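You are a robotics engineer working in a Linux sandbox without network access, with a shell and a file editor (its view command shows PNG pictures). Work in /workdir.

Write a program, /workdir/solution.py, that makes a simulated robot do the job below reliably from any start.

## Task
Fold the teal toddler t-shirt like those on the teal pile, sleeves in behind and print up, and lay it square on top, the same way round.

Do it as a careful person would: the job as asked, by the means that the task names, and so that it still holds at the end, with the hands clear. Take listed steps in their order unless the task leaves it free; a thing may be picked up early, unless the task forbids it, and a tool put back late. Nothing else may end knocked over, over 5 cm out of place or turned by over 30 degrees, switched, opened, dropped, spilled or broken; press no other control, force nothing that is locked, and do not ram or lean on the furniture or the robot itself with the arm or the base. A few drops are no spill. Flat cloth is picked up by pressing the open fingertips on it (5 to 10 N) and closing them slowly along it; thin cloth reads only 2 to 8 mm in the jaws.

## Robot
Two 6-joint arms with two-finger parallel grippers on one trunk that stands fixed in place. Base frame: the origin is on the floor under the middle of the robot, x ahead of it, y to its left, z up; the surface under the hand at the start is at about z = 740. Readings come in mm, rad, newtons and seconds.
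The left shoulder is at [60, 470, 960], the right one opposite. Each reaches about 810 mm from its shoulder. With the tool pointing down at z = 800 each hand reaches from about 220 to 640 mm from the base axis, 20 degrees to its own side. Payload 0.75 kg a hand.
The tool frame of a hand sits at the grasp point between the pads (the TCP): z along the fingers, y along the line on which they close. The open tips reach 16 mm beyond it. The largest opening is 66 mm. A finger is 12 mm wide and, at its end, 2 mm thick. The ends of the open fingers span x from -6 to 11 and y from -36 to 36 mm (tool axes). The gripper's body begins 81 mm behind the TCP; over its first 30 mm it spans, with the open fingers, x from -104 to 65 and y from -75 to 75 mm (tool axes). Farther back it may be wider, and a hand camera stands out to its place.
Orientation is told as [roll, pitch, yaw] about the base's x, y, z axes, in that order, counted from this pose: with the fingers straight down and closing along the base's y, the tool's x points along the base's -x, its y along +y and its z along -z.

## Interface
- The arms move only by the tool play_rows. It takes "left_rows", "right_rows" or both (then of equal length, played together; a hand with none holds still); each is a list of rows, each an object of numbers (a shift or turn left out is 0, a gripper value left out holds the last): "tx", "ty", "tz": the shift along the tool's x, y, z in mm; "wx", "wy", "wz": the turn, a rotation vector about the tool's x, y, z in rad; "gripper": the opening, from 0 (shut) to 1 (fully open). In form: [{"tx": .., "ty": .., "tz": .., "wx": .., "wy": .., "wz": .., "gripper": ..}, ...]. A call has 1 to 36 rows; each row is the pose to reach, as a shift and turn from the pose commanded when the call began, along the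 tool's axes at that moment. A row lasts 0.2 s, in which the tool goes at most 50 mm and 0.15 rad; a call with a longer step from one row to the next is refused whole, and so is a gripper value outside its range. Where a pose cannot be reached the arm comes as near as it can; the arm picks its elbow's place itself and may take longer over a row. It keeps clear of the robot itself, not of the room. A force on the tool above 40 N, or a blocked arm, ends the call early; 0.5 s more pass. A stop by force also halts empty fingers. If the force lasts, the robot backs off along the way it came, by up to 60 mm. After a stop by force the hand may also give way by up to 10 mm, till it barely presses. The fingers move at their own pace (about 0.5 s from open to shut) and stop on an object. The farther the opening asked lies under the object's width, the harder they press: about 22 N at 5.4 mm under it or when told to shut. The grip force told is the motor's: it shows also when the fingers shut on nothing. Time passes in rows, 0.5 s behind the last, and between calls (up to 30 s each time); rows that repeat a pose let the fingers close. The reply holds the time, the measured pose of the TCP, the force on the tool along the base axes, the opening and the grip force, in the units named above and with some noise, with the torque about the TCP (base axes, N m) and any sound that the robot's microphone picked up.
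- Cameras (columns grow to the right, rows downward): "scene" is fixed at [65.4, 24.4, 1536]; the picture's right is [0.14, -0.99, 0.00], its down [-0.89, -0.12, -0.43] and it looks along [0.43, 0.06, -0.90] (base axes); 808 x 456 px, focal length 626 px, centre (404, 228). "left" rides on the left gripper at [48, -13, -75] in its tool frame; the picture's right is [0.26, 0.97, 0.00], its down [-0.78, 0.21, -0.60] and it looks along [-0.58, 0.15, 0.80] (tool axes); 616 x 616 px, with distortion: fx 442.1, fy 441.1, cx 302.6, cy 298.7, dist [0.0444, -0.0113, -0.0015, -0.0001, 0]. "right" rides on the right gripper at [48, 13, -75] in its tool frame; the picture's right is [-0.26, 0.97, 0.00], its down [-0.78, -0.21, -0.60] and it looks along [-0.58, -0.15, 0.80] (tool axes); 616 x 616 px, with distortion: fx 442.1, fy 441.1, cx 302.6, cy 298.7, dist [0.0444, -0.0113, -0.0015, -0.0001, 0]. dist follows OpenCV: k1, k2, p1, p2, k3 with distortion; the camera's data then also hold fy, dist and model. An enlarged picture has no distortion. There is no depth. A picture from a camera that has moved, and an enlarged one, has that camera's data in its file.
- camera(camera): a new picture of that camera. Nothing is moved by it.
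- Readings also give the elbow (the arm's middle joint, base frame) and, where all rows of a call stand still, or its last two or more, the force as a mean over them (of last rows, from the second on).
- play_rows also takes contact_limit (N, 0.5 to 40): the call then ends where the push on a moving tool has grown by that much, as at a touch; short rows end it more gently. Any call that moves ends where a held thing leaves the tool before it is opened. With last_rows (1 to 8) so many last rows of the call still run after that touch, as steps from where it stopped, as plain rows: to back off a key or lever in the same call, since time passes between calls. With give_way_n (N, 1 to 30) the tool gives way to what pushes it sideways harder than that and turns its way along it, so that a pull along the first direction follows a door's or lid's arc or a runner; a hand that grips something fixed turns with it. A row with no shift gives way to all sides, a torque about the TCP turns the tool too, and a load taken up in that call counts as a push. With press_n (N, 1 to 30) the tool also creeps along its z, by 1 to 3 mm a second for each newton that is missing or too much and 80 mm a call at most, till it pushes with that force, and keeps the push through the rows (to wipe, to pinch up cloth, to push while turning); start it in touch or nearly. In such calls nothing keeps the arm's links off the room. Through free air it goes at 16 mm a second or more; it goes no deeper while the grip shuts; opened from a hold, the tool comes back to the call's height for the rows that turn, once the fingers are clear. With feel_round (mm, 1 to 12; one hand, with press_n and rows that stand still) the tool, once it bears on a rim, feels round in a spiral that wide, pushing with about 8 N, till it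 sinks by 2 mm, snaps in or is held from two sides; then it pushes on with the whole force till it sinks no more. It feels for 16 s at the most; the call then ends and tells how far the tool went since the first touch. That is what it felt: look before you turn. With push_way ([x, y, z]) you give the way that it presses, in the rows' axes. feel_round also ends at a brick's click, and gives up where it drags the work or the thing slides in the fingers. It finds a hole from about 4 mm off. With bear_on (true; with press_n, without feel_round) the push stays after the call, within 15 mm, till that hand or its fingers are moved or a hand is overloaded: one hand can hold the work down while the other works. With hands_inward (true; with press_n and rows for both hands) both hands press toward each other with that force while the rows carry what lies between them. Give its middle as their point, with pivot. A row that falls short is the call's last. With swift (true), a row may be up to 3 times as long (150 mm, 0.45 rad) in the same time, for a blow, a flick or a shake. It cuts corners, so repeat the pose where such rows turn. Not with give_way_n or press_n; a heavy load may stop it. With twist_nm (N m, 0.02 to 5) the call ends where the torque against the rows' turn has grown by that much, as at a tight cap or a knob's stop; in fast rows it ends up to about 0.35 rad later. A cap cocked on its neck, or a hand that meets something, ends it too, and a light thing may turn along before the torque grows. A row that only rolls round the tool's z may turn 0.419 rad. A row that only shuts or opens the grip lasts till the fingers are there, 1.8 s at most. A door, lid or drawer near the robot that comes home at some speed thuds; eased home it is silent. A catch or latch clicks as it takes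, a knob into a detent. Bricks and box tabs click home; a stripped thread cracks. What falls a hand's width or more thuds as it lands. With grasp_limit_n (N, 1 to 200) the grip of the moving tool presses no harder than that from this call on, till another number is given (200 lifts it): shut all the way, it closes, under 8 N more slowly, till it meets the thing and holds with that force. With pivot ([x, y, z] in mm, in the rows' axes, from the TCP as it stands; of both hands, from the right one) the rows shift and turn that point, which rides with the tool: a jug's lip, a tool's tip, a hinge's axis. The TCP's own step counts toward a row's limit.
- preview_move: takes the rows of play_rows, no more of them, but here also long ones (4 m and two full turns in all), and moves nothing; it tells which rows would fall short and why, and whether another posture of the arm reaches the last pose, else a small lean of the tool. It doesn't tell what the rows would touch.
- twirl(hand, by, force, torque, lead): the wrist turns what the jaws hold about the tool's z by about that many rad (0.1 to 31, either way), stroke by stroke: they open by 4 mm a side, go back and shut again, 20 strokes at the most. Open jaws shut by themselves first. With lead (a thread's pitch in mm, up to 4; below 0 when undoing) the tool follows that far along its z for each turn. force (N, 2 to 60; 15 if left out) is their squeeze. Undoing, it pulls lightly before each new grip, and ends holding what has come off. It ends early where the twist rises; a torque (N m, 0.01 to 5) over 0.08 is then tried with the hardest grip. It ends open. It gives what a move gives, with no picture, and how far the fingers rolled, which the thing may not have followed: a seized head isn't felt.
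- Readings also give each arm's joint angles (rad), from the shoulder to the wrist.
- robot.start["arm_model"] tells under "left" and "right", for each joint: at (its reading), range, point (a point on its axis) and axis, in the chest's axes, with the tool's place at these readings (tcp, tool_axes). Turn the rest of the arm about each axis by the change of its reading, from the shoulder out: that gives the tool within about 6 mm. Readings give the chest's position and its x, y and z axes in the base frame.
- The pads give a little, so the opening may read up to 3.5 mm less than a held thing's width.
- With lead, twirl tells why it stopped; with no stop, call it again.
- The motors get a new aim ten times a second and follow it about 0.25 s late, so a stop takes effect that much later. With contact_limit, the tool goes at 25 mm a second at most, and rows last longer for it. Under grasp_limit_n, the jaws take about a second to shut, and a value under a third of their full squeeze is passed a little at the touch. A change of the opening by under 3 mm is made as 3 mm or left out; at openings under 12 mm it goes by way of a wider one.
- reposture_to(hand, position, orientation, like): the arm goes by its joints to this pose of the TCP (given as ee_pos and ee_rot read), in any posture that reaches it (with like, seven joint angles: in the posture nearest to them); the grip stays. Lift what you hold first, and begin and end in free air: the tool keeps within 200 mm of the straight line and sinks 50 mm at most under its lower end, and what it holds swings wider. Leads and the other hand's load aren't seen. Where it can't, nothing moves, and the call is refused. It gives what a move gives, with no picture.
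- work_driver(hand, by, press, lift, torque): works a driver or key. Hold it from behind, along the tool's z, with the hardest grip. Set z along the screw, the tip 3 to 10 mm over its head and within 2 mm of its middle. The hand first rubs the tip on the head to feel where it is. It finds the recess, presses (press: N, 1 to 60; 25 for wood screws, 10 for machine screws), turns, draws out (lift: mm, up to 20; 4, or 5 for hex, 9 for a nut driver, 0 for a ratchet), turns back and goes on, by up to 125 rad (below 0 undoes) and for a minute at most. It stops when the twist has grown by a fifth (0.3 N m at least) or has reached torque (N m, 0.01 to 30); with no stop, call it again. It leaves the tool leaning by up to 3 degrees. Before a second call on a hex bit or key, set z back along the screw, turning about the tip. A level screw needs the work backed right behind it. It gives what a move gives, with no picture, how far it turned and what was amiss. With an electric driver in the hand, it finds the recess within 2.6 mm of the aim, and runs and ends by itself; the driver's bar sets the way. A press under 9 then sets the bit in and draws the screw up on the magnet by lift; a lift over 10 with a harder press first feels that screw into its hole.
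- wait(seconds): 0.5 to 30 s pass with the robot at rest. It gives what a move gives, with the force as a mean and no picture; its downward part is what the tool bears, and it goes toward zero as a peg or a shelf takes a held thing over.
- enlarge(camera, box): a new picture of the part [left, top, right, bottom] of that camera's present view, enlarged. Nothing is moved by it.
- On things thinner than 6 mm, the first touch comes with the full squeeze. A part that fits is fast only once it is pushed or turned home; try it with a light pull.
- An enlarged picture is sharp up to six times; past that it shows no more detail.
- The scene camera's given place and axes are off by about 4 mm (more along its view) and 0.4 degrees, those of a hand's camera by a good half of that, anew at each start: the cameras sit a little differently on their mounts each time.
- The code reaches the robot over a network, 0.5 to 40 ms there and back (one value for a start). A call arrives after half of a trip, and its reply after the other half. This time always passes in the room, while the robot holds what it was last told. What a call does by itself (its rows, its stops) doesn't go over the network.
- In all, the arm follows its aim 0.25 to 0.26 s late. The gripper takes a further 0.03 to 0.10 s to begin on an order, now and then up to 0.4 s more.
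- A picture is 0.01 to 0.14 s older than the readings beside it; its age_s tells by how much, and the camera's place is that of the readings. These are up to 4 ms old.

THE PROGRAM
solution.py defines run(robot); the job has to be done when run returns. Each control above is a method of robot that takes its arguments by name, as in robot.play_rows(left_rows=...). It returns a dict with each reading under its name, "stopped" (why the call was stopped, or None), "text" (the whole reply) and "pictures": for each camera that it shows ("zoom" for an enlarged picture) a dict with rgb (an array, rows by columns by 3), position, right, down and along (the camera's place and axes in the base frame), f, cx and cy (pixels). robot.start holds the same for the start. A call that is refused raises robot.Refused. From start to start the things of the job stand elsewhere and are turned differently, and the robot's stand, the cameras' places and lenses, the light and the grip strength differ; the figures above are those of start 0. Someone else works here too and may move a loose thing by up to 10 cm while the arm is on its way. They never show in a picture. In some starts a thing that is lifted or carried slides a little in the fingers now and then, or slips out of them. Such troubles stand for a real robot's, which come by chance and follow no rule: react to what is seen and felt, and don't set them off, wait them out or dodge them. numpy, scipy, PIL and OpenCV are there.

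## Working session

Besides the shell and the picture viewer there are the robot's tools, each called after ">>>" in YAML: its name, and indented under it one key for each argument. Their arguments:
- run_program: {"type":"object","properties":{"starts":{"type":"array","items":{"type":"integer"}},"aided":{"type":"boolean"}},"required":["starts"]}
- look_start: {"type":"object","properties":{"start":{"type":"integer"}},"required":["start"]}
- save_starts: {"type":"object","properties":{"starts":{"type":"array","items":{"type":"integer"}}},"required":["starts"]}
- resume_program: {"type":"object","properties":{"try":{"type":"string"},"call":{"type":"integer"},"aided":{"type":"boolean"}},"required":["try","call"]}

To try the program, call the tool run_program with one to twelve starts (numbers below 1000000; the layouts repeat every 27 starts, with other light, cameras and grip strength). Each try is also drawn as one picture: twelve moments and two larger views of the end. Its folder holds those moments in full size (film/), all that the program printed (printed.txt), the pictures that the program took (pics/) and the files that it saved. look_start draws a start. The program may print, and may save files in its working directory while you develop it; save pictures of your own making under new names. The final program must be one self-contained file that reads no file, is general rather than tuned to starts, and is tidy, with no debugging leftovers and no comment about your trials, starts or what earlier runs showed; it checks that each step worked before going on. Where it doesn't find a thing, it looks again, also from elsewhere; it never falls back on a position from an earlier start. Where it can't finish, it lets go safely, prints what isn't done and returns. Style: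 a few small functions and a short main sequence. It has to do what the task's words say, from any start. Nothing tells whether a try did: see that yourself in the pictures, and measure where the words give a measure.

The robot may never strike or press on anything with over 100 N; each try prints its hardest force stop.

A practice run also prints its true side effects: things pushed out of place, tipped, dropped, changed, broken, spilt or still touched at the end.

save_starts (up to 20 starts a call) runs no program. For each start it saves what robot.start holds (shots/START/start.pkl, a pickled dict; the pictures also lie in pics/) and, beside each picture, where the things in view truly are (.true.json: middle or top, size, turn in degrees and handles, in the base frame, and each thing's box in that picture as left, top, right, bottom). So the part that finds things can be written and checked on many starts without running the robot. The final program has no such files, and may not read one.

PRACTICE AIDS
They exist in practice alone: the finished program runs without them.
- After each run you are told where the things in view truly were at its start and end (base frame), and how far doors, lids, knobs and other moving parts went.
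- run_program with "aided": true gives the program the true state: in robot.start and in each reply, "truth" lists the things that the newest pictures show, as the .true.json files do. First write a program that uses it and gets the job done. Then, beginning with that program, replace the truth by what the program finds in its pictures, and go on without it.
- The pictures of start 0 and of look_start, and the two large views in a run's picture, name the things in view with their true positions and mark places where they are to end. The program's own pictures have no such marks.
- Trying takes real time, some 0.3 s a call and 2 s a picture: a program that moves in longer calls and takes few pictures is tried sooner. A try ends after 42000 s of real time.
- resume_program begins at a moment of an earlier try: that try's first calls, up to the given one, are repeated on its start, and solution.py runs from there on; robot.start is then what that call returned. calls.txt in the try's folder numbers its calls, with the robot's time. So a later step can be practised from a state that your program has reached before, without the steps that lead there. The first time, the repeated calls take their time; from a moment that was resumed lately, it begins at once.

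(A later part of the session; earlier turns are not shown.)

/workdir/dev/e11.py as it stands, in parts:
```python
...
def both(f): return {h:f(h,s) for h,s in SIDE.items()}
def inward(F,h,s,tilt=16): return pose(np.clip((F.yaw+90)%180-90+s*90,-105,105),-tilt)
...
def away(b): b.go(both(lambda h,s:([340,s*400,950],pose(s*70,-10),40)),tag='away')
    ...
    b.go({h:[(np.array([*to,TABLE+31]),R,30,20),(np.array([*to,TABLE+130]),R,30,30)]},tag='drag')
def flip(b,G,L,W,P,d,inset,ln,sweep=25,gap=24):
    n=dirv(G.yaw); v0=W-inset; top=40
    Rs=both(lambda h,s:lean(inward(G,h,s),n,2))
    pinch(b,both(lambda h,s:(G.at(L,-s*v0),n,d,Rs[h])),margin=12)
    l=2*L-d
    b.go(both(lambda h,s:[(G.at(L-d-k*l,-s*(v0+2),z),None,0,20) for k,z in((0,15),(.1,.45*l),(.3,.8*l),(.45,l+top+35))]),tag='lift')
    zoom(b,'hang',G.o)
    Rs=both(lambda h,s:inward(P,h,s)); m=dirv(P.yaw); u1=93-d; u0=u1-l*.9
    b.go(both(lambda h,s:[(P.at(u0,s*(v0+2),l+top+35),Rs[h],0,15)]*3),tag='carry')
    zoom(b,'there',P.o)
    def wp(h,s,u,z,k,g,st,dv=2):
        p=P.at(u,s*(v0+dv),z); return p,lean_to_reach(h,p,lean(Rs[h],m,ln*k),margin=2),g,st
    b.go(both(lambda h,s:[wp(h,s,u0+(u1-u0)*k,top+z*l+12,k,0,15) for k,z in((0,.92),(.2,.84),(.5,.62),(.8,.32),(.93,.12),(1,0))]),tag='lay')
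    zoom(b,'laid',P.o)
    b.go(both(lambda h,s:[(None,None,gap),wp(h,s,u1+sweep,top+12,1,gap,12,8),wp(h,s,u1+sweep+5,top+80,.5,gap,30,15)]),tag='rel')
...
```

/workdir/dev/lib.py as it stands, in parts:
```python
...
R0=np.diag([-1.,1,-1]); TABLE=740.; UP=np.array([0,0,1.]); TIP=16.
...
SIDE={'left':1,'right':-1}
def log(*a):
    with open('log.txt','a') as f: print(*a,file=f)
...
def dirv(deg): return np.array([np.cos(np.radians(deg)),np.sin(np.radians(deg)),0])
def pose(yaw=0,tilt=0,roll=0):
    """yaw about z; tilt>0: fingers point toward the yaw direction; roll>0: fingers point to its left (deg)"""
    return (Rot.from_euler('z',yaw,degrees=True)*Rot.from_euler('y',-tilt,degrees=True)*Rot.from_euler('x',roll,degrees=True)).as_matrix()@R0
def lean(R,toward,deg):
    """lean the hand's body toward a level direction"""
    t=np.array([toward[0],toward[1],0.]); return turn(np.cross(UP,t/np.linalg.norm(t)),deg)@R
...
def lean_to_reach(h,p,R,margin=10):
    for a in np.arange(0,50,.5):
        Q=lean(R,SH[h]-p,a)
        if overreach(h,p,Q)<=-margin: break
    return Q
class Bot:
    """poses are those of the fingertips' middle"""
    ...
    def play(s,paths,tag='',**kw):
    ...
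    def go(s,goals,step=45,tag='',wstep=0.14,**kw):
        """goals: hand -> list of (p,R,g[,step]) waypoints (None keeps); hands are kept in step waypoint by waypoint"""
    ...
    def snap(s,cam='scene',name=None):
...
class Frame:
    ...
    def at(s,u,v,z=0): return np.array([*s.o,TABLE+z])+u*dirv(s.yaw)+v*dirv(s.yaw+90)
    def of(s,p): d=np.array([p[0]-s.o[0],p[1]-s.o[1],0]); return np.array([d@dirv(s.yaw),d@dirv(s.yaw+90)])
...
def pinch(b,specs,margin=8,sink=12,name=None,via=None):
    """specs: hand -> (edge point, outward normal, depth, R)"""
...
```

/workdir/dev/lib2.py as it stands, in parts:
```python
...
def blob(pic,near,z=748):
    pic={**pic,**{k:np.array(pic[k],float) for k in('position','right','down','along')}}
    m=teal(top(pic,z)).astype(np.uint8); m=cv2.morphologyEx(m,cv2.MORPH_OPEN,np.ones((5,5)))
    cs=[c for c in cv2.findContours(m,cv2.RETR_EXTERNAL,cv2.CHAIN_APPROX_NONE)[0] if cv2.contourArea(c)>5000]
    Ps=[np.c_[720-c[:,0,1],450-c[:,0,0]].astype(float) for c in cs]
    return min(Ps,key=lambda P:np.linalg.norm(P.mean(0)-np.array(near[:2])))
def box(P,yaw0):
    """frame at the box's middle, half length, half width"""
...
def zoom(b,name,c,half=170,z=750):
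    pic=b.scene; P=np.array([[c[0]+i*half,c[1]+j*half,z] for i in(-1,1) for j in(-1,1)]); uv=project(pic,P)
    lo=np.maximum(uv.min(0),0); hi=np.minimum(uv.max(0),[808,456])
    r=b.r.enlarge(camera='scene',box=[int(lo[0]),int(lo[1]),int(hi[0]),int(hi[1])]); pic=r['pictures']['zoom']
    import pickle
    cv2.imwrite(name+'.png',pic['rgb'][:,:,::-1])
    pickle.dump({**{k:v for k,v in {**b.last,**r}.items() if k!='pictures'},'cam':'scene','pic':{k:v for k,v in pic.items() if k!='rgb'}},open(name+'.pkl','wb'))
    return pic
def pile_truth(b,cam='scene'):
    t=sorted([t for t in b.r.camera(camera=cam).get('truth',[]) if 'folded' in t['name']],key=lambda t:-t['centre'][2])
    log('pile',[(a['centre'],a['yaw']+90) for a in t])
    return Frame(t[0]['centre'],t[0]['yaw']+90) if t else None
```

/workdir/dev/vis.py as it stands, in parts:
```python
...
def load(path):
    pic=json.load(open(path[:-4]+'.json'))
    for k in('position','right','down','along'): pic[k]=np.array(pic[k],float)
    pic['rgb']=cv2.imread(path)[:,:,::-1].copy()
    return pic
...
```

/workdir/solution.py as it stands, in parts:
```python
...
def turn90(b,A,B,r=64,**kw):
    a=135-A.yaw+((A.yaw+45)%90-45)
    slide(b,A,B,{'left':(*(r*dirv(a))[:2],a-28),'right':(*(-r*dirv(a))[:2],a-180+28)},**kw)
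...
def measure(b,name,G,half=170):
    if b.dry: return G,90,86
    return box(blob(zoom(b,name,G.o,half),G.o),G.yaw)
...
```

```bash
cd /workdir; ls runs/018_start13; cat runs/018_start13/log.txt | cut -c1-210 | tail -42; python3 - <<'E'
import json,glob,collections
c=collections.Counter()
for d in glob.glob('shots/*/pics/000_scene.true.json'):
    for t in json.load(open(d))['things']: c[t['name'],str(t.get('size'))[:0]]+=1
print(c)
print(json.load(open('shots/0/pics/000_scene.true.json')))
E
nproc
```

```text
back.pkl
back.png
calls.txt
film
film.png
half.pkl
half.png
hang.pkl
hang.png
laid.pkl
laid.png
leftend.pkl
leftend.png
log.txt
pics
pile.pkl
pile.png
placed.pkl
placed.png
printed.txt
raised.pkl
raised.png
ready.pkl
ready.png
rightend.pkl
rightend.png
solution.py
there.pkl
there.png
turn1.pkl
turn1.png
turn2.pkl
turn2.png
box [446.  17.] 2.0 L 183 W 171
press t=45.6 left cmd=[399.  60. 730.] err=[ 7.7 -5.3 18.8] rerr=[-1.1 -1.6  0.1] F=[-3.7, 5.2, 14.9] gap=49.5 gf=0.1  
press t=45.6 right cmd=[492. -27. 730.] err=[ 7.7  5.4 21.4] rerr=[ 1.1 -1.  -0.4] F=[14.2, 8.6, 15.5] gap=49.6 gf=0.0  
slide t=50.3 left cmd=[429.  47. 830.] err=[ -2.2   1.6 -23.5] rerr=[1.7 1.4 0. ] F=[1.5, -0.2, -5.4] gap=49.6 gf=0.0  
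slide t=50.3 right cmd=[341. -47. 830.] err=[ -1.3  -6.4 -14.5] rerr=[-1.3  0.8 -0. ] F=[-0.4, -0.1, -7.0] gap=49.8 gf=0.1  
away t=52.8 left cmd=[340. 400. 950.] err=[ 2.1 -3.2 -1.6] rerr=[-0.7  0.4 -0.2] F=[11.6, -2.3, -0.5] gap=40.6 gf=0.0  
away t=52.8 right cmd=[ 340. -400.  950.] err=[-2.7 -0.2 -7.9] rerr=[ 0.8  1.  -0.1] F=[0.8, 1.5, -7.4] gap=40.8 gf=0.1  
box [385.   2.] -88.2 L 186 W 173
press t=57.0 left cmd=[338.  46. 730.] err=[ 7.  -5.8 18.7] rerr=[-1.5 -1.4  0.3] F=[-4.5, 6.5, 18.6] gap=49.6 gf=0.0  
press t=57.0 right cmd=[431. -41. 730.] err=[ 2.7  4.5 14.1] rerr=[ 1.  -0.5  0. ] F=[10.8, 9.6, 12.4] gap=48.8 gf=0.1  
slide t=62.3 left cmd=[435. 220. 830.] err=[ -4.1   1.1 -16. ] rerr=[ 0.8  1.5 -0.3] F=[-0.1, -0.2, -7.1] gap=49.6 gf=0.0  
slide t=62.3 right cmd=[345. 130. 830.] err=[ -1.1  -8.8 -28. ] rerr=[-2.1  0.8  0.1] F=[0.2, 0.2, -5.2] gap=48.8 gf=0.1  
away t=65.4 left cmd=[340. 400. 950.] err=[ 1.9 -3.3 -3. ] rerr=[-0.7  0.1 -0.4] F=[11.3, -2.2, -0.7] gap=40.6 gf=0.1  
away t=65.4 right cmd=[ 340. -400.  950.] err=[ 0.8  4.  -4.3] rerr=[0.7 0.5 0. ] F=[8.4, 1.2, -2.8] gap=39.8 gf=0.0  
box [382. 171.] -179.6 L 187 W 173
down t=67.6 right cmd=[ 333. -415.  771.] err=[5.3 3.2 5.9] rerr=[ 0.9 -1.  -0.1] F=[1.7, -0.9, 10.6] gap=30.3 gf=0.4  
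drag t=72.5 right cmd=[350. -60. 870.] err=[ -0.7  -5.9 -16.7] rerr=[-1.4  0.9  0.1] F=[0.2, 0.4, -7.1] gap=30.1 gf=0.1  
away t=74.6 left cmd=[340. 400. 950.] err=[-0.2 -1.1 -2.7] rerr=[-0.5  0.3 -0.1] F=[5.7, -0.5, -3.1] gap=40.6 gf=0.1  
away t=74.6 right cmd=[ 340. -400.  950.] err=[ 5.3  3.  -3.8] rerr=[0.3 0.2 0.3] F=[11.2, 1.1, -0.6] gap=39.1 gf=0.0  
pile [([345.0, -86.0, 770.0], -2.0), ([346.0, -163.0, 750.0], 2.0)]
truth ready [[302.0, 232.0, 762.0], [312.0, 102.0, 763.0], [375.0, 211.0, 749.0], [375.0, 125.0, 749.0]] [295.0, 176.0, 742.0] 777.0
above t=78.0 left cmd=[301. 243. 754.] err=[ 7.4 -2.7  8.4] rerr=[-0.5 -1.  -0.1] F=[3.0, -1.6, 6.0] gap=40.6 gf=0.1  
above t=78.0 right cmd=[303.  98. 754.] err=[0.3 0.8 4.9] rerr=[-0.5 -0.5  0. ] F=[-7.5, -17.7, 3.9] gap=42.2 gf=0.0  
press t=79.1 left cmd=[294. 245. 728.] err=[15.1 -8.4 17.4] rerr=[-1.6 -2.5 -0. ] F=[-1.2, 4.2, 23.1] gap=40.5 gf=0.0  
press t=79.1 right cmd=[302.  97. 728.] err=[ 3.2  6.6 16.4] rerr=[ 0.8 -1.2  0.2] F=[-3.4, -6.2, 11.8] gap=42.0 gf=0.2  
pinch t=80.6 left cmd=[315. 245. 728.] err=[ 8.3 -9.4 18.1] rerr=[-1.9 -2.3 -0.4] F=[-14.3, 4.2, 26.9] gap=3.2 gf=33.1  
pinch t=80.6 right cmd=[323.  97. 728.] err=[-1.2  9.9 16.8] rerr=[ 1.3 -0.9  0.6] F=[-11.0, -17.1, 10.3] gap=0.2 gf=0.0  
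lift t=83.9 left cmd=[389. 245. 962.] err=[ -2.7  -0.2 -11.5] rerr=[ 0.5  1.  -0.4] F=[-0.5, -0.4, -7.6] gap=3.1 gf=33.1  
lift t=83.9 right cmd=[390.  96. 962.] err=[ -2.1   0.9 -25.7] rerr=[-2.2  1.   0.3] F=[14.8, 25.3, 3.2] gap=0.2 gf=0.1  
carry t=88.6 left cmd=[278.  -9. 962.] err=[0.9 3.6 2.3] rerr=[ 0.1 -0.7  0.4] F=[-7.1, 13.2, -4.2] gap=3.2 gf=33.3  
carry t=88.6 right cmd=[ 273. -158.  962.] err=[ 2.8  1.9 -5.6] rerr=[-0.4 -0.  -0. ] F=[7.2, 10.4, -0.2] gap=0.2 gf=0.0  
lay t=92.7 left cmd=[411. -14. 792.] err=[ 2.1 -1.5  3.2] rerr=[ 0.3 -0.6  0.1] F=[-19.3, 18.2, 1.7] gap=3.1 gf=33.5  
lay t=92.7 right cmd=[ 405. -163.  792.] err=[0.9 2.4 3.4] rerr=[ 0.2 -0.6  0.5] F=[-12.1, -6.1, 2.2] gap=0.2 gf=0.1  
rel t=94.9 left cmd=[441.  -2. 860.] err=[  0.4   5.5 -22.2] rerr=[ 1.2  0.9 -0.2] F=[19.3, -19.9, -1.4] gap=24.1 gf=0.2  
rel t=94.9 right cmd=[ 435. -177.  860.] err=[  1.3   1.6 -11.2] rerr=[-0.1  1.5  0.4] F=[14.2, 5.9, -2.9] gap=24.1 gf=0.0  
away t=97.4 left cmd=[340. 400. 950.] err=[ 0.5 -2.2  2.2] rerr=[-0.5  0.1  0.1] F=[11.1, -1.8, 0.0] gap=40.1 gf=0.0  
away t=97.4 right cmd=[ 340. -400.  950.] err=[ 4.8  3.3 -3.3] rerr=[ 0.9  0.5 -0.3] F=[10.3, 2.7, -1.6] gap=40.1 gf=0.1  
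down t=100.7 right cmd=[345. -86. 771.] err=[4.2 3.5 9. ] rerr=[ 0.7 -0.5  0. ] F=[1.2, 0.8, 7.3] gap=29.2 gf=0.1  
drag t=103.0 right cmd=[ 342. -176.  870.] err=[ -4.2   0.2 -10.9] rerr=[-0.9  1.2  0.1] F=[-1.1, 1.6, -6.6] gap=29.1 gf=0.2  
away t=105.2 left cmd=[340. 400. 950.] err=[-1.6 -0.2  1.9] rerr=[-0.6  0.2  0.2] F=[8.2, -1.1, -1.1] gap=40.1 gf=0.0  
away t=105.2 right cmd=[ 340. -400.  950.] err=[ 1.9  3.5 -6.4] rerr=[ 0.3  0.5 -0. ] F=[9.0, 3.3, -3.2] gap=41.1 gf=0.2  
pile [([336.0, -162.0, 772.0], 4.0), ([343.0, -238.0, 750.0], 7.0)]
Counter({('folded teal t-shirt', ''): 93, ('teal toddler t-shirt', ''): 54})
{'time_s': 0.0, 'things': [{'name': 'teal toddler t-shirt', 'centre': [439.0, 89.0, 742.0], 'corners': [[215.0, -33.0, 742.0], [508.0, -153.0, 743.0], [570.0, 303.0, 743.0], [256.0, 265.0, 743.0]], 'top_z': 748.0, 'own_corners': [[215.0, -33.0, 742.0], [256.0, 265.0, 743.0], [570.0, 303.0, 743.0], [508.0, -153.0, 743.0]], 'lies_open': 1.0, 'neck': [617.0, 64.0, 742.0], 'box': [246, 116, 576, 405]}, {'name': 'folded teal t-shirt', 'centre': [377.0, -301.0, 770.0], 'size': [180.0, 199.0, 20.0], 'yaw': -104.0, 'tilt': 0, 'foot_top_z': [760.0, 781.0], 'box': [615, 235, 768, 393]}, {'name': 'folded teal t-shirt', 'centre': [381.0, -298.0, 750.0], 'size': [180.0, 199.0, 20.0], 'yaw': -107.0, 'tilt': 0, 'foot_top_z': [737.0, 762.0], 'box': [604, 257, 726, 391]}]}
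2
```

```bash
cd /workdir; python3 dev/grid.py 018 13,40,67,94,37,38 turn2,hang 4 380 150
```

```text
(no output)
```

View /workdir/m.png

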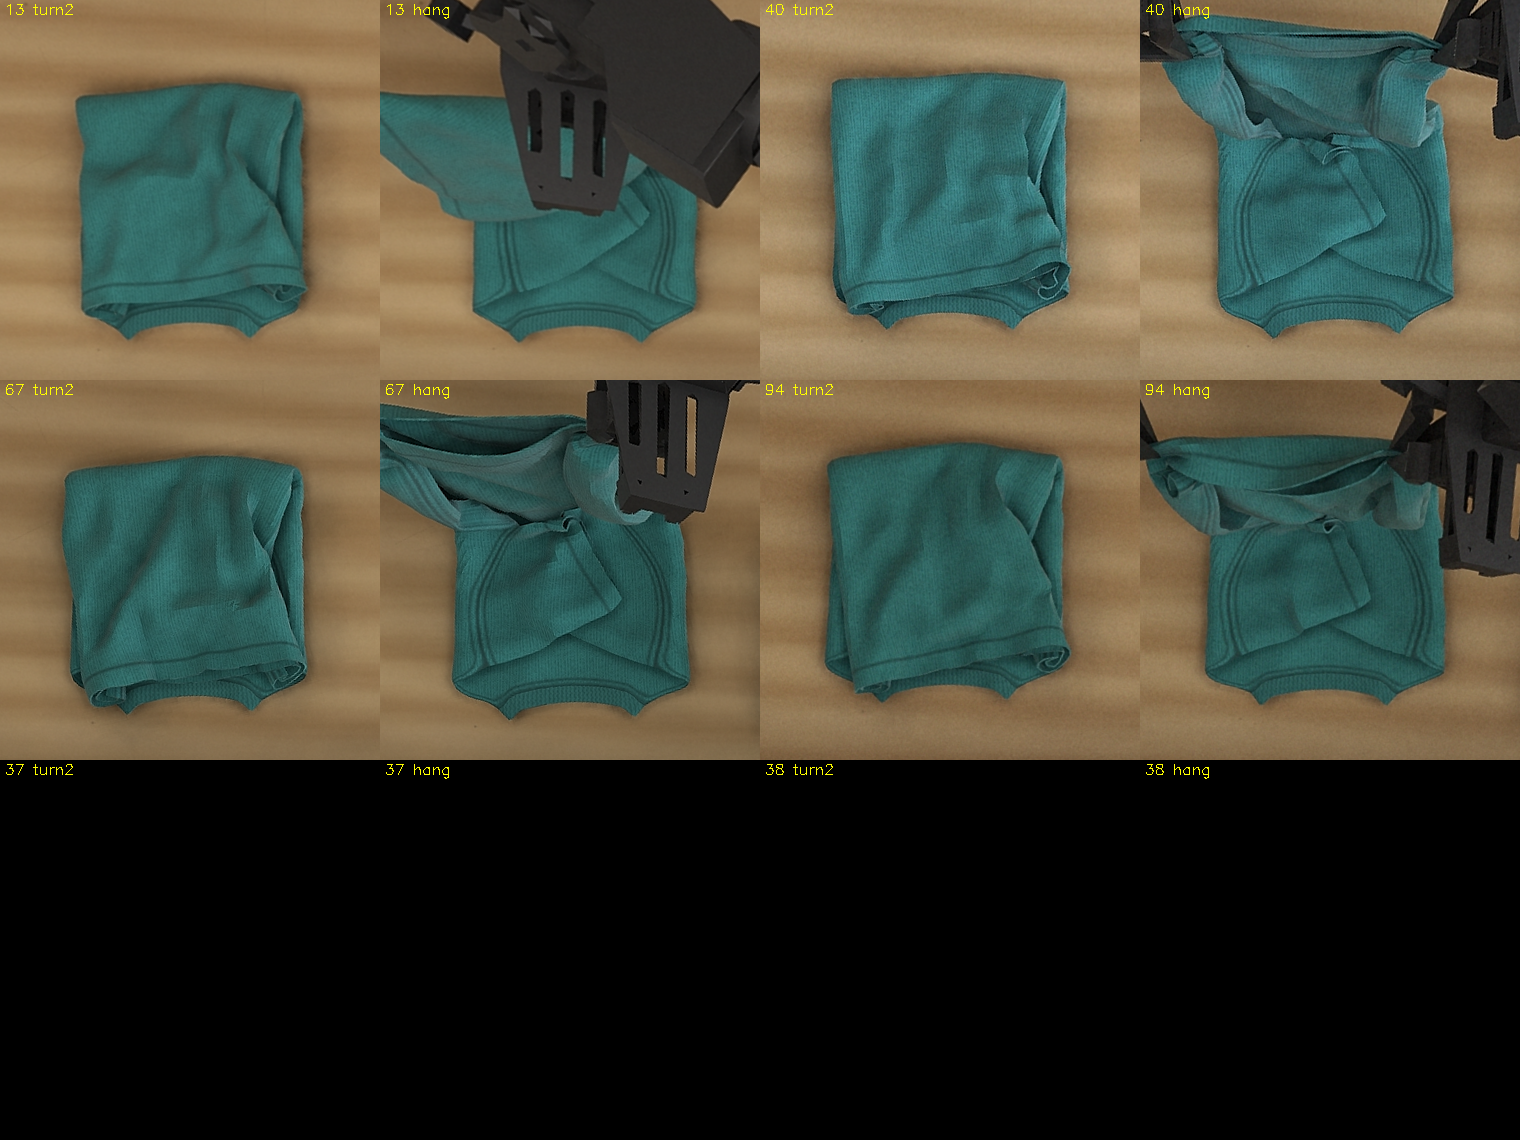

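```bash
cd /workdir; cut -c1-90 runs/018_start40/calls.txt | sed -n 28,60p; grep -E "box|ready" runs/018_start40/log.txt
```

```text
28 61.9 s play_rows
29 61.9 s enlarge
30 65.5 s play_rows
31 71.0 s play_rows
32 74.2 s play_rows
33 74.2 s enlarge
34 76.5 s play_rows
35 81.4 s play_rows
36 83.5 s play_rows
37 83.5 s camera
38 83.5 s camera
39 86.8 s play_rows
40 88.2 s play_rows
41 89.7 s play_rows
42 93.0 s play_rows
43 93.0 s enlarge
44 98.0 s play_rows
45 98.0 s enlarge
46 102.1 s play_rows
47 102.1 s enlarge
48 109.0 s play_rows
49 111.9 s play_rows
50 111.9 s enlarge
51 115.0 s play_rows
52 118.9 s play_rows
53 121.7 s play_rows
54 121.7 s enlarge
55 121.7 s camera
box [454.  11.] 4.2 L 182 W 185
box [389.  11.] -85.2 L 182 W 183
box [389. 182.] -178.8 L 188 W 182
truth ready [[297.0, 232.0, 757.0], [306.0, 111.0, 757.0], [374.0, 205.0, 754.0], [369.0, 149.0, 749.0]] [296.0, 181.0, 742.0] 777.0
```

```bash
cd /workdir; python3 - <<'E'
s=open('dev/e11.py').read()
s=s[:s.index('def flip(')]
s+='''
def push(b,h,A,B,side,tilt=0,z=10,hw=88):
    D=B.o-A.o; M=Frame([0,0],(A.yaw+B.yaw)/2); du,dv=M.of(D); off=np.clip(hw*du/dv*side,-45,45)
    def hand(k,gap,up,st):
        F=Frame(A.o+k*D,A.yaw+k*(B.yaw-A.yaw)); P=F.at(off,side*(hw+6+gap),up)
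        return P,lean_to_reach(h,P,pose(F.yaw-side*90,tilt),4),66,st
    b.go({h:[hand(0,30,140,45),hand(0,30,40,30),hand(0,30,z,15)]},tag='down')
    b.snap(h,'push%d'%side)
    n=int(np.linalg.norm(D)/40)+1
    b.go({h:[hand(0,0,z,10)]+[hand(k,0,z,20) for k in np.linspace(0,1,n+1)[1:]]},tag='push')
    b.go({h:[hand(1,25,z+5,15),hand(1,35,150,40)]},tag='up')
def flip(b,G,L,W,P,d,inset,ln,margin,sweep=25,gap=24):
    n=dirv(G.yaw); v0=W-inset; top=40
    Rs=both(lambda h,s:lean(inward(G,h,s),n,2))
    pinch(b,both(lambda h,s:(G.at(L,-s*v0),n,d,Rs[h])),margin=margin,name='pc')
    l=2*L-d
    b.go(both(lambda h,s:[(G.at(L-d-k*l,-s*(v0+2),z),None,0,20) for k,z in((0,15),(.1,.45*l))]),tag='lift0')
    zoom(b,'hang0',G.o); b.snap('left','hang0l'); b.snap('right','hang0r')
    b.go(both(lambda h,s:[(G.at(L-d-k*l,-s*(v0+2),z),None,0,20) for k,z in((.3,.8*l),(.45,l+top+35))]),tag='lift')
    zoom(b,'hang',G.o)
    Rs=both(lambda h,s:inward(P,h,s)); m=dirv(P.yaw); u1=93-d; u0=u1-l*.9
    b.go(both(lambda h,s:[(P.at(u0,s*(v0+2),l+top+35),Rs[h],0,15)]*3),tag='carry')
    zoom(b,'there',P.o)
    def wp(h,s,u,z,k,g,st,dv=2):
        p=P.at(u,s*(v0+dv),z); return p,lean_to_reach(h,p,lean(Rs[h],m,ln*k),margin=2),g,st
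    b.go(both(lambda h,s:[wp(h,s,u0+(u1-u0)*k,top+z*l+12,k,0,15) for k,z in((0,.92),(.2,.84),(.5,.62),(.8,.32),(.93,.12),(1,0))]),tag='lay')
    zoom(b,'laid',P.o)
    b.go(both(lambda h,s:[(None,None,gap),wp(h,s,u1+sweep,top+12,1,gap,12,8),wp(h,s,u1+sweep+5,top+80,.5,gap,30,15)]),tag='rel')
def run(robot):
    try:
        robot.start=robot.wait(seconds=0.5)
        b=Bot(robot); b.dry=False
        for h,s in SIDE.items(): b.p[h],b.R[h],b.g[h]=np.array([340,s*400,950.]),pose(s*70,-10),40
        b.scene=b.snap('scene'); b.scene={**b.scene,**{k:np.array(b.scene[k],float) for k in('position','right','down','along')}}
        E=Frame([389,182],-178.8); L,W=94,91
        b.go({'right':([350,-400,1040],pose(0,-25),66)}); home=pile_truth(b,'right')
        push(b,'right',home,Frame([340,-135],5),-1); away(b)
        P=pile_truth(b); zoom(b,'ready',P.o)
        flip(b,E,L,W,P,d=34,inset=16,ln=0,margin=26)
        away(b); zoom(b,'placed',P.o)
        push(b,'right',P,home,1,tilt=22)
        b.go({'right':([350,-400,1040],pose(0,-25),66)}); b.snap('right','final'); pile_truth(b,'right')
    except Exception:
        import traceback; log(traceback.format_exc())
'''
open('dev/e12.py','w').write(s)
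E
cat dev/lib.py dev/lib2.py dev/e12.py > solution.py; python3 -c "import ast;ast.parse(open('solution.py').read())"
```

```text
(no output)
```

>>> resume_program:
  try: "018_start40"
  call: 36
  aided: true

```text
start 40: the program ran to its end; ended at 125 s after 31 calls; force stops 0; side effects: pressed pile was pushed out of place; picture: runs/019_start40/film.png
truly, at the start (base frame, mm): teal toddler t-shirt middle [460.0, 15.0, 742.0], its own corners (two of the hem, then the upper outer ends) [[256.0, -137.0, 742.0], [254.0, 164.0, 742.0], [559.0, 246.0, 743.0], [562.0, -214.0, 743.0]], the middle of its top edge [640.0, 16.0, 742.0], 100% lying open; folded teal t-shirt middle [333.0, -415.0, 770.0], turned -75.0 degrees; folded teal t-shirt middle [336.0, -405.0, 750.0], turned -77.0 degrees
truly, at the end (base frame, mm): teal toddler t-shirt middle [340.0, -4.0, 778.0], its own corners (two of the hem, then the upper outer ends) [[422.0, -9.0, 809.0], [414.0, -145.0, 797.0], [349.0, 48.0, 751.0], [286.0, 49.0, 757.0]], the middle of its top edge [313.0, 118.0, 742.0], 37% lying open; folded teal t-shirt middle [346.0, -78.0, 770.0], turned -88.0 degrees; folded teal t-shirt middle [352.0, -73.0, 750.0], turned -90.0 degrees
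solution.py:206: RuntimeWarning: invalid value encountered in scalar divide
  D=B.o-A.o; M=Frame([0,0],(A.yaw+B.yaw)/2); du,dv=M.of(D); off=np.clip(hw*du/dv*side,-45,45)
  r = _umath_linalg.det(a, signature=signature)
```

```bash
cd /workdir; cut -c1-200 runs/019_start40/log.txt; python3 dev/grid.py 019 40 ready,pcl0,pcl1,pcr0,pcr1,hang0,hang0l,hang0r,hang,there,laid,placed 4 380 190
```

```text
truth None [[297.0, 232.0, 757.0], [306.0, 111.0, 757.0], [374.0, 205.0, 754.0], [369.0, 149.0, 749.0]] [296.0, 181.0, 742.0] 777.0
 t=86.8 right cmd=[ 350. -400. 1040.] err=[-1.2 -1.4  1. ] rerr=[ 0.8 -0.3 -0.8] F=[-11.0, -2.4, -6.3] gap=65.9 gf=0.0  
pile [([346.0, -78.0, 770.0], 2.0), ([352.0, -73.0, 750.0], 0.0)]
down t=91.0 right cmd=[ 336. -202.  750.] err=[3.1 3.4 7. ] rerr=[ 0.6 -0.7 -0.1] F=[0.8, 0.7, 4.8] gap=65.9 gf=0.1  
push t=92.9 right cmd=[ 334. -230.  750.] err=[-3.3  0.2 -7. ] rerr=[-0.8  1.1 -0. ] F=[7.1, 8.1, -6.9] gap=65.9 gf=0.0  
up t=94.6 right cmd=[ 337. -265.  890.] err=[ -3.1  -0.8 -10.1] rerr=[-0.5  1.3 -0. ] F=[-0.6, 0.1, -7.4] gap=65.9 gf=0.1  
away t=99.8 left cmd=[340. 400. 950.] err=[-1.2 -0.3 -3.2] rerr=[-0.8  0.5 -0.1] F=[3.9, -0.5, -2.1] gap=40.8 gf=0.0  
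away t=99.8 right cmd=[ 340. -400.  950.] err=[ 2.2  1.6 -3.9] rerr=[0.6 0.5 0.7] F=[10.4, 2.7, -1.9] gap=39.7 gf=0.0  
pile [([346.0, -78.0, 770.0], 2.0), ([352.0, -73.0, 750.0], 0.0)]
above t=103.2 left cmd=[297. 255. 754.] err=[ 4.5 -4.5  7.7] rerr=[-0.9 -0.7 -0.1] F=[3.5, -0.3, 4.8] gap=59.9 gf=0.0  
above t=103.2 right cmd=[301. 105. 754.] err=[ 1.3 -2.3  3.7] rerr=[-0.5 -0.3 -0. ] F=[-6.7, -15.4, 3.9] gap=59.7 gf=0.0  
press t=104.3 left cmd=[293. 260. 728.] err=[ 11.1 -10.7  17.1] rerr=[-2.1 -2.3 -0.5] F=[-4.4, 2.2, 23.3] gap=59.4 gf=0.0  
press t=104.3 right cmd=[299. 107. 728.] err=[ 6.   1.8 14.8] rerr=[ 0.6 -0.9 -0.2] F=[-6.8, -15.7, 10.7] gap=59.7 gf=0.1  
pinch t=106.5 left cmd=[323. 260. 728.] err=[  6.7 -11.1  18.4] rerr=[-2.3 -2.  -0. ] F=[-10.1, 4.4, 28.1] gap=3.5 gf=32.7  
pinch t=106.5 right cmd=[329. 108. 728.] err=[-2.9  7.9 15.1] rerr=[ 1.2 -0.5  0.4] F=[-1.2, 3.6, 10.2] gap=7.3 gf=4.6  
lift0 t=108.6 left cmd=[343. 258. 809.] err=[-5.5  0.2 -7.1] rerr=[ 0.2  1.2 -0.4] F=[-0.7, -1.6, -9.8] gap=3.2 gf=33.1  
lift0 t=108.6 right cmd=[346. 104. 809.] err=[ -4.9  -4.7 -25.8] rerr=[-2.4  1.3  0.2] F=[-1.2, -1.4, -7.0] gap=3.5 gf=33.3  
lift t=111.2 left cmd=[397. 259. 969.] err=[ -2.9  -1.  -10.9] rerr=[ 0.   1.5 -0.4] F=[1.2, -0.3, -7.6] gap=3.2 gf=33.2  
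lift t=111.2 right cmd=[400. 105. 969.] err=[ -1.5   0.8 -23.8] rerr=[-2.   1.   0.2] F=[15.9, 25.5, 3.5] gap=3.5 gf=32.8  
carry t=116.2 left cmd=[264.  -4. 969.] err=[1.4 2.2 2.8] rerr=[-0.2 -0.4 -0.1] F=[-6.1, 13.5, -4.5] gap=3.2 gf=33.7  
carry t=116.2 right cmd=[ 269. -158.  969.] err=[ 1.   2.2 -4. ] rerr=[-0.3  0.2  0. ] F=[7.1, 10.3, -0.3] gap=3.5 gf=33.1  
lay t=120.8 left cmd=[402.   1. 792.] err=[-1.7  0.7  5.5] rerr=[ 0.2  0.1 -0.1] F=[-9.1, 11.6, 3.1] gap=3.2 gf=33.1  
lay t=120.8 right cmd=[ 408. -153.  792.] err=[-3.4  0.9  4.3] rerr=[0.3 0.1 0.3] F=[-9.0, -6.2, 4.0] gap=3.5 gf=33.1  
rel t=122.9 left cmd=[432.  15. 860.] err=[ -4.    3.1 -22.4] rerr=[ 1.6  1.4 -0.3] F=[-0.8, -0.2, -6.9] gap=24.3 gf=0.2  
rel t=122.9 right cmd=[ 438. -165.  860.] err=[ -5.8   0.1 -16.6] rerr=[-0.9  1.7  0.3] F=[-0.5, 0.2, -7.5] gap=24.3 gf=0.0  
away t=125.4 left cmd=[340. 400. 950.] err=[ 2.5 -3.8 -5. ] rerr=[-1.   0.6  0.1] F=[9.8, -1.4, -0.3] gap=40.2 gf=0.0  
away t=125.4 right cmd=[ 340. -400.  950.] err=[ 2.   3.5 -4.3] rerr=[ 0.5  0.6 -0.3] F=[11.0, 3.2, -1.3] gap=40.5 gf=0.1  
Traceback (most recent call last):
  File "solution.py", line 244, in run
    push(b,'right',P,home,1,tilt=22)
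    ~~~~^^^^^^^^^^^^^^^^^^^^^^^^^^^^
  File "solution.py", line 210, in push
    b.go({h:[hand(0,30,140,45),hand(0,30,40,30),hand(0,30,z,15)]},tag='down')
    ~~~~^^^^^^^^^^^^^^^^^^^^^^^^^^^^^^^^^^^^^^^^^^^^^^^^^^^^^^^^^^^^^^^^^^^^^
  File "solution.py", line 70, in go
    n=max(n,np.ceil(np.linalg.norm(nxt[h][0]-cur[h][0])/st),np.ceil(Rot.from_matrix(cur[h][1].T@nxt[h][1]).magnitude()/wstep))
                                                                    ~~~~~~~~~~~~~~~^^^^^^^^^^^^^^^^^^^^^^^
  File "scipy/spatial/transform/_rotation.pyx", line 1159, in scipy.spatial.transform._rotation.Rotation.from_matrix
numpy.linalg.LinAlgError: SVD did not converge
```

View /workdir/m.png

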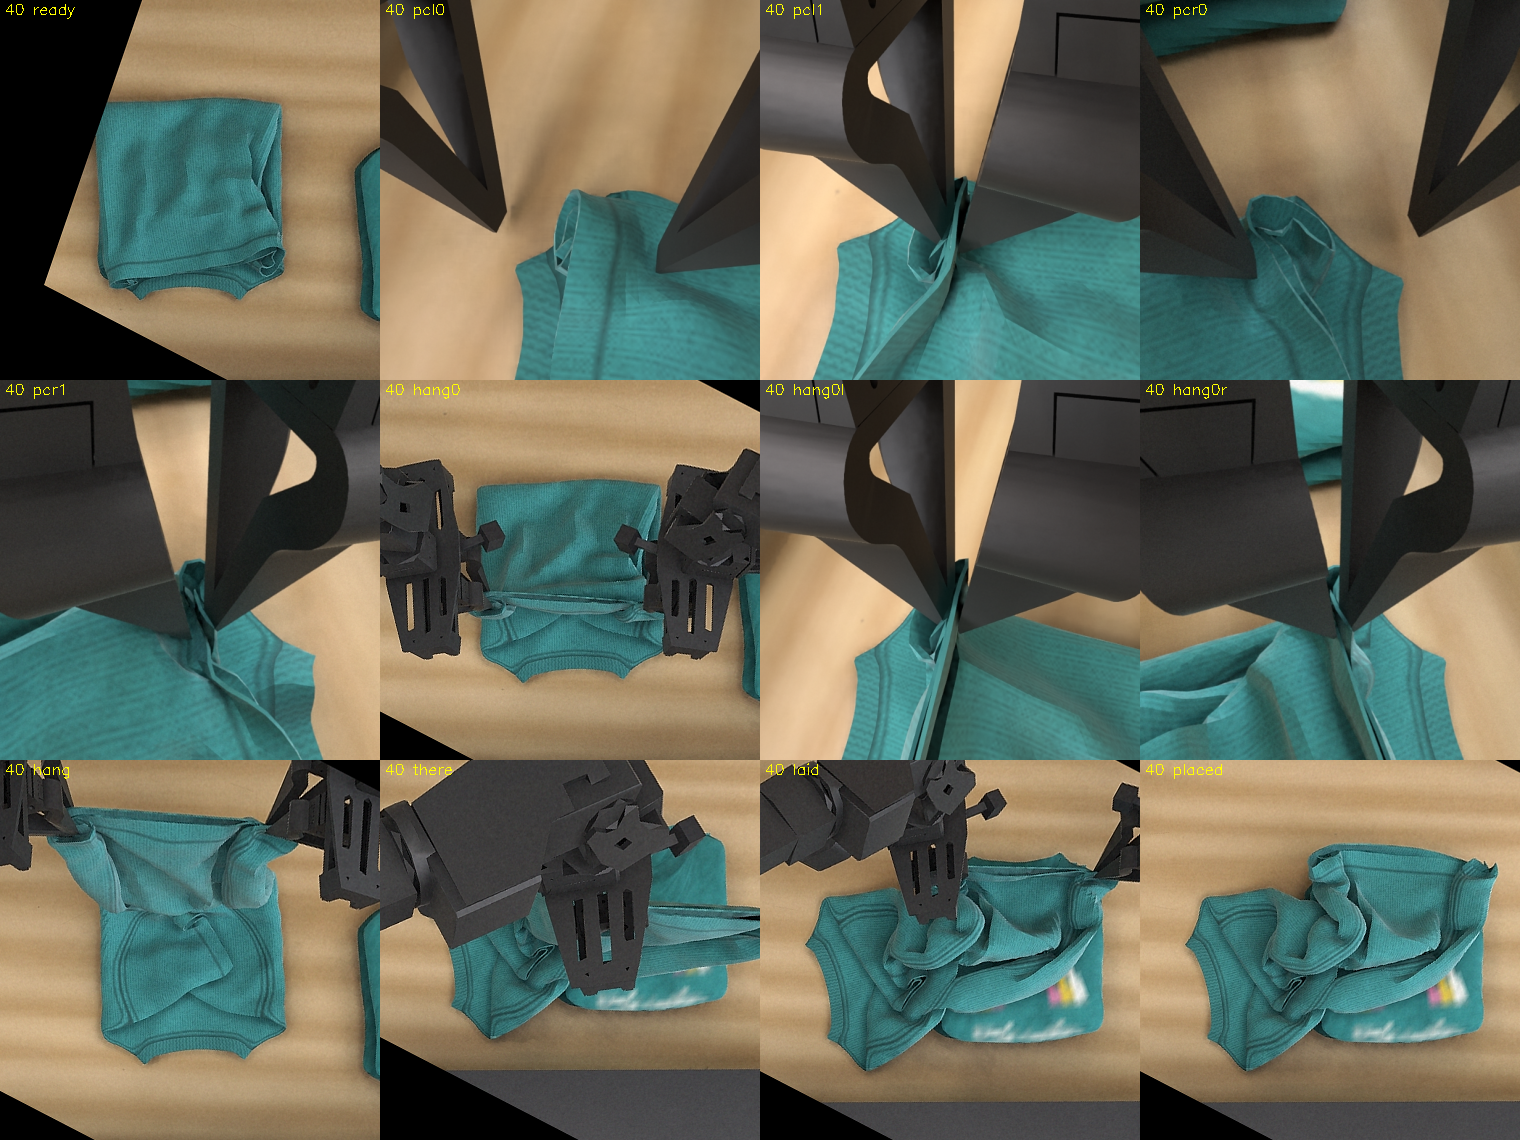

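```bash
cd /workdir; python3 - <<'E'
s=open('dev/e12.py').read()
s=s[:s.index('def flip(')]
s+='''
def scoop(b,specs,name):
    """specs: hand -> (edge, n, R0, lean, list of (outer tip's depth, opening))"""
    def at(h,depth,g,z):
        e,n,R,lam,_=specs[h]; c,s=np.cos(np.radians(lam)),np.sin(np.radians(lam))
        return e-n*depth+z*UP+g/2*(-n*c+UP*s),lean(R,n,lam),g
    b.go({h:[at(h,*specs[h][4][0],70),at(h,*specs[h][4][0],14)+(25,),at(h,*specs[h][4][0],-10)+(10,)] for h in specs},tag='press')
    for h in specs: b.snap(h,name+h[0]+'0')
    for i in(1,2):
        b.go({h:at(h,*specs[h][4][i],-10)+(8,) for h in specs},tag='in')
        for h in specs: b.snap(h,name+h[0]+str(i))
    b.play({h:[(b.p[h],b.R[h],0)]*2 for h in specs},tag='shut')
    b.go({h:[(b.p[h]+25*UP,None,0,12),(b.p[h]+80*UP-20*specs[h][1],None,0,20)] for h in specs},tag='lift')
    for h in specs: b.snap(h,name+h[0]+'3')
def run(robot):
    try:
        robot.start=robot.wait(seconds=0.5)
        b=Bot(robot); b.dry=False
        for h,s in SIDE.items(): b.p[h],b.R[h],b.g[h]=np.array([340,s*400,950.]),pose(s*70,-10),40
        b.scene=b.snap('scene'); b.scene={**b.scene,**{k:np.array(b.scene[k],float) for k in('position','right','down','along')}}
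        E=Frame([389,182],-178.8); G=Frame([450,150],-180)
        turn90(b,E,G); away(b); G,L,W=measure(b,'moved',G); n=dirv(G.yaw)
        scoop(b,{'left':(G.at(L,-(W-16)),n,inward(G,'left',1),15,[(-20,56),(12,24),(32,0)]),
                 'right':(G.at(L,(W-16)),n,inward(G,'right',-1),32,[(-20,50),(20,40),(30,0)])},'s')
        zoom(b,'hang',G.o)
    except Exception:
        import traceback; log(traceback.format_exc())
'''
open('dev/e13.py','w').write(s)
E
cat dev/lib.py dev/lib2.py dev/e13.py > solution.py; python3 -c "import ast;ast.parse(open('solution.py').read())"
```

```text
(no output)
```

>>> resume_program:
  try: "018_start40"
  call: 36
  aided: true

```text
start 40: the program ran to its end; ended at 91 s after 4 calls; force stops 1, the hardest at 43 N; side effects: pressed pile was pushed out of place; pressed tee is still touched; picture: runs/020_start40/film.png
truly, at the start (base frame, mm): teal toddler t-shirt middle [460.0, 15.0, 742.0], its own corners (two of the hem, then the upper outer ends) [[256.0, -137.0, 742.0], [254.0, 164.0, 742.0], [559.0, 246.0, 743.0], [562.0, -214.0, 743.0]], the middle of its top edge [640.0, 16.0, 742.0], 100% lying open; folded teal t-shirt middle [333.0, -415.0, 770.0], turned -75.0 degrees; folded teal t-shirt middle [336.0, -405.0, 750.0], turned -77.0 degrees
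truly, at the end (base frame, mm): teal toddler t-shirt middle [424.0, 172.0, 752.0], its own corners (two of the hem, then the upper outer ends) [[332.0, 211.0, 758.0], [341.0, 102.0, 758.0], [408.0, 190.0, 754.0], [400.0, 147.0, 753.0]], the middle of its top edge [328.0, 167.0, 742.0], 27% lying open; folded teal t-shirt middle [352.0, -73.0, 750.0], turned -90.0 degrees; folded teal t-shirt middle [346.0, -78.0, 770.0], turned -88.0 degrees
```

```bash
cd /workdir; cut -c1-170 runs/020_start40/log.txt | tail -14; python3 dev/grid.py 020 40 moved,sl0,sl1,sl2,sl3,hang,sr0,sr1,sr2,sr3 5 310 160
```

```text
    ~~~~~~^^^^^^^
  File "solution.py", line 198, in turn90
    slide(b,A,B,{'left':(*(r*dirv(a))[:2],a-28),'right':(*(-r*dirv(a))[:2],a-180+28)},**kw)
    ~~~~~^^^^^^^^^^^^^^^^^^^^^^^^^^^^^^^^^^^^^^^^^^^^^^^^^^^^^^^^^^^^^^^^^^^^^^^^^^^^^^^^^^
  File "solution.py", line 195, in slide
    b.go(both(lambda h,s:[hand(h,k,-sink)+(25,) for k in np.linspace(0,1,n+1)[1:]]+[hand(h,1,20)+(15,),hand(h,1,90)]),tag='slide')
    ~~~~^^^^^^^^^^^^^^^^^^^^^^^^^^^^^^^^^^^^^^^^^^^^^^^^^^^^^^^^^^^^^^^^^^^^^^^^^^^^^^^^^^^^^^^^^^^^^^^^^^^^^^^^^^^^^^^^^^^^^^^^^^
  File "solution.py", line 77, in go
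    return s.play(paths,tag,**kw)
           ~~~~~~^^^^^^^^^^^^^^^^
  File "solution.py", line 57, in play
    raise RuntimeError(tag)
RuntimeError: slide
```

View /workdir/m.png

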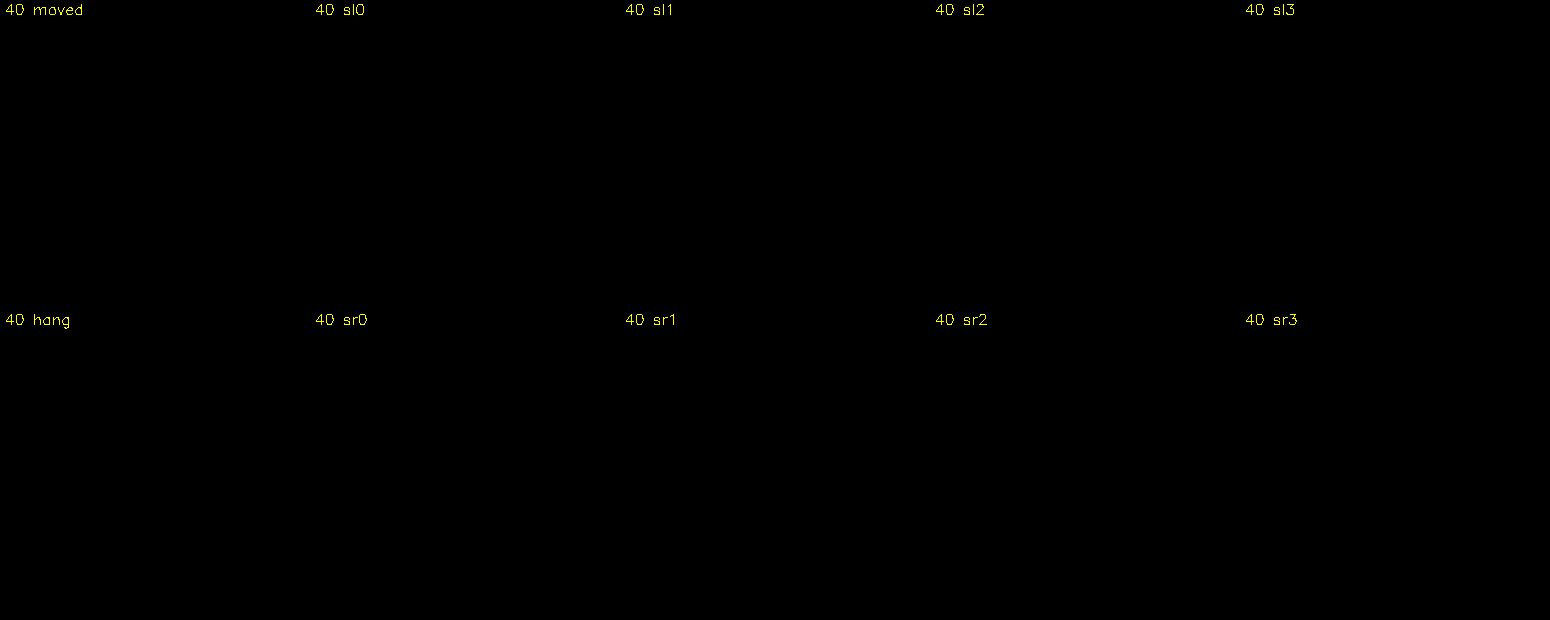

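```bash
cd /workdir; cut -c1-260 runs/020_start40/log.txt | head -6
```

```text
truth None [[297.0, 232.0, 757.0], [306.0, 111.0, 757.0], [374.0, 205.0, 754.0], [369.0, 149.0, 749.0]] [296.0, 181.0, 742.0] 777.0
press t=88.9 left cmd=[343. 226. 730.] err=[ 7.3 -7.4 17.1] rerr=[-1.8 -1.7 -0.1] F=[-6.5, 5.8, 22.6] gap=49.4 gf=0.1  
press t=88.9 right cmd=[435. 138. 730.] err=[ 5.  11.8 33.9] rerr=[ 2.4 -1.1  0.5] F=[2.6, 3.4, 13.0] gap=47.8 gf=0.0  
SHORT slide t=90.5 left cmd=[405. 195. 830.] err=[-24.6   7.6 -81.8] rerr=[-1.8 -1.9  0.2] F=[7.7, -4.4, 2.6] gap=49.7 gf=0.0 stopped in row 6 (right hand): the force on the tool passed its limit at 43 N (the readings are from after the stop); the commanded po
SHORT slide t=90.5 right cmd=[495. 105. 830.] err=[-30.8  36.5 -46.8] rerr=[ 27.7 -14.3   1.3] F=[-0.5, -0.4, 1.8] gap=50.5 gf=0.1 stopped in row 6 (right hand): the force on the tool passed its limit at 43 N (the readings are from after the stop); the command
Traceback (most recent call last):
```

```bash
cd /workdir; python3 - <<'E'
s=open('dev/e13.py').read()
s=s.replace("        E=Frame([389,182],-178.8); G=Frame([450,150],-180)\n","""        push(b,'right',Frame([348,-76],1),Frame([335,-405],14),1,tilt=22)
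        b.go({'right':([350,-400,1040],pose(0,-25),66)}); b.snap('right','final'); pile_truth(b,'right'); away(b)
        E=Frame([389,182],-178.8); G=Frame([450,20],-180)
""")
open('dev/e13.py','w').write(s)
E
cat dev/lib.py dev/lib2.py dev/e13.py > solution.py; python3 -c "import ast;ast.parse(open('solution.py').read())"
```

```text
(no output)
```

>>> resume_program:
  try: "018_start40"
  call: 36
  aided: true

```text
start 40: the program ran to its end; ended at 112 s after 13 calls; force stops 0; side effects: none; picture: runs/021_start40/film.png
truly, at the start (base frame, mm): teal toddler t-shirt middle [460.0, 15.0, 742.0], its own corners (two of the hem, then the upper outer ends) [[256.0, -137.0, 742.0], [254.0, 164.0, 742.0], [559.0, 246.0, 743.0], [562.0, -214.0, 743.0]], the middle of its top edge [640.0, 16.0, 742.0], 100% lying open; folded teal t-shirt middle [333.0, -415.0, 770.0], turned -75.0 degrees; folded teal t-shirt middle [336.0, -405.0, 750.0], turned -77.0 degrees
truly, at the end (base frame, mm): teal toddler t-shirt middle [448.0, 24.0, 751.0], its own corners (two of the hem, then the upper outer ends) [[356.0, 83.0, 756.0], [354.0, -37.0, 756.0], [433.0, 50.0, 752.0], [422.0, -6.0, 749.0]], the middle of its top edge [352.0, 34.0, 742.0], 29% lying open; folded teal t-shirt middle [357.0, -393.0, 770.0], turned -81.0 degrees; folded teal t-shirt middle [363.0, -389.0, 750.0], turned -83.0 degrees
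```

```bash
cd /workdir; cut -c1-170 runs/021_start40/log.txt | grep -v away; python3 dev/grid.py 021 40 moved,sl0,sl1,sl2,sl3,hang,sr0,sr1,sr2,sr3 5 310 160
```

```text
truth None [[297.0, 232.0, 757.0], [306.0, 111.0, 757.0], [374.0, 205.0, 754.0], [369.0, 149.0, 749.0]] [296.0, 181.0, 742.0] 777.0
down t=88.5 right cmd=[361.  48. 750.] err=[1.7 1.7 7.6] rerr=[0.3 0.  0. ] F=[2.1, 3.6, 3.0] gap=65.9 gf=0.0  
push t=93.5 right cmd=[ 327. -310.  750.] err=[-2.1  1.7 -5. ] rerr=[-0.4  0.6 -0.3] F=[6.4, 6.8, -6.5] gap=65.9 gf=0.0  
up t=95.2 right cmd=[ 318. -276.  890.] err=[-1.4 -3.  -9.4] rerr=[-0.8  0.7 -0.4] F=[0.1, -0.3, -7.4] gap=65.9 gf=0.0  
 t=97.9 right cmd=[ 350. -400. 1040.] err=[-2.5  0.7  0.1] rerr=[ 0.7 -0.5 -0.2] F=[-11.4, -1.5, -4.8] gap=65.9 gf=0.1  
pile [([357.0, -393.0, 770.0], 9.0), ([363.0, -389.0, 750.0], 7.0)]
press t=105.1 left cmd=[343. 226. 730.] err=[ 7.8 -7.2 17.2] rerr=[-1.7 -1.6 -0.1] F=[-6.1, 6.6, 22.0] gap=49.4 gf=0.0  
press t=105.1 right cmd=[435. 138. 730.] err=[ 5.3 12.3 34.4] rerr=[ 2.8 -1.1 -0.3] F=[2.9, 2.3, 14.7] gap=48.6 gf=0.0  
slide t=109.1 left cmd=[405.  65. 830.] err=[ -3.7   5.  -17. ] rerr=[1.1 1.3 0. ] F=[-1.7, -0.3, -7.0] gap=50.0 gf=0.0  
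slide t=109.1 right cmd=[495. -25. 830.] err=[ -5.7  -2.  -26.7] rerr=[-1.3  1.8 -0. ] F=[0.0, 0.8, -6.7] gap=50.5 gf=0.1  
Traceback (most recent call last):
  File "solution.py", line 238, in run
NameError: name 'measure' is not defined
```

```bash
cd /workdir; cat >> dev/lib2.py <<'E'
def measure(b,name,G,half=170):
    if b.dry: return G,90,86
    return box(blob(zoom(b,name,G.o,half),G.o),G.yaw)
E
cat dev/lib.py dev/lib2.py dev/e13.py > solution.py; python3 -m pyflakes solution.py 2>&1 | head
```

```text
python3.13: No module named pyflakes
```

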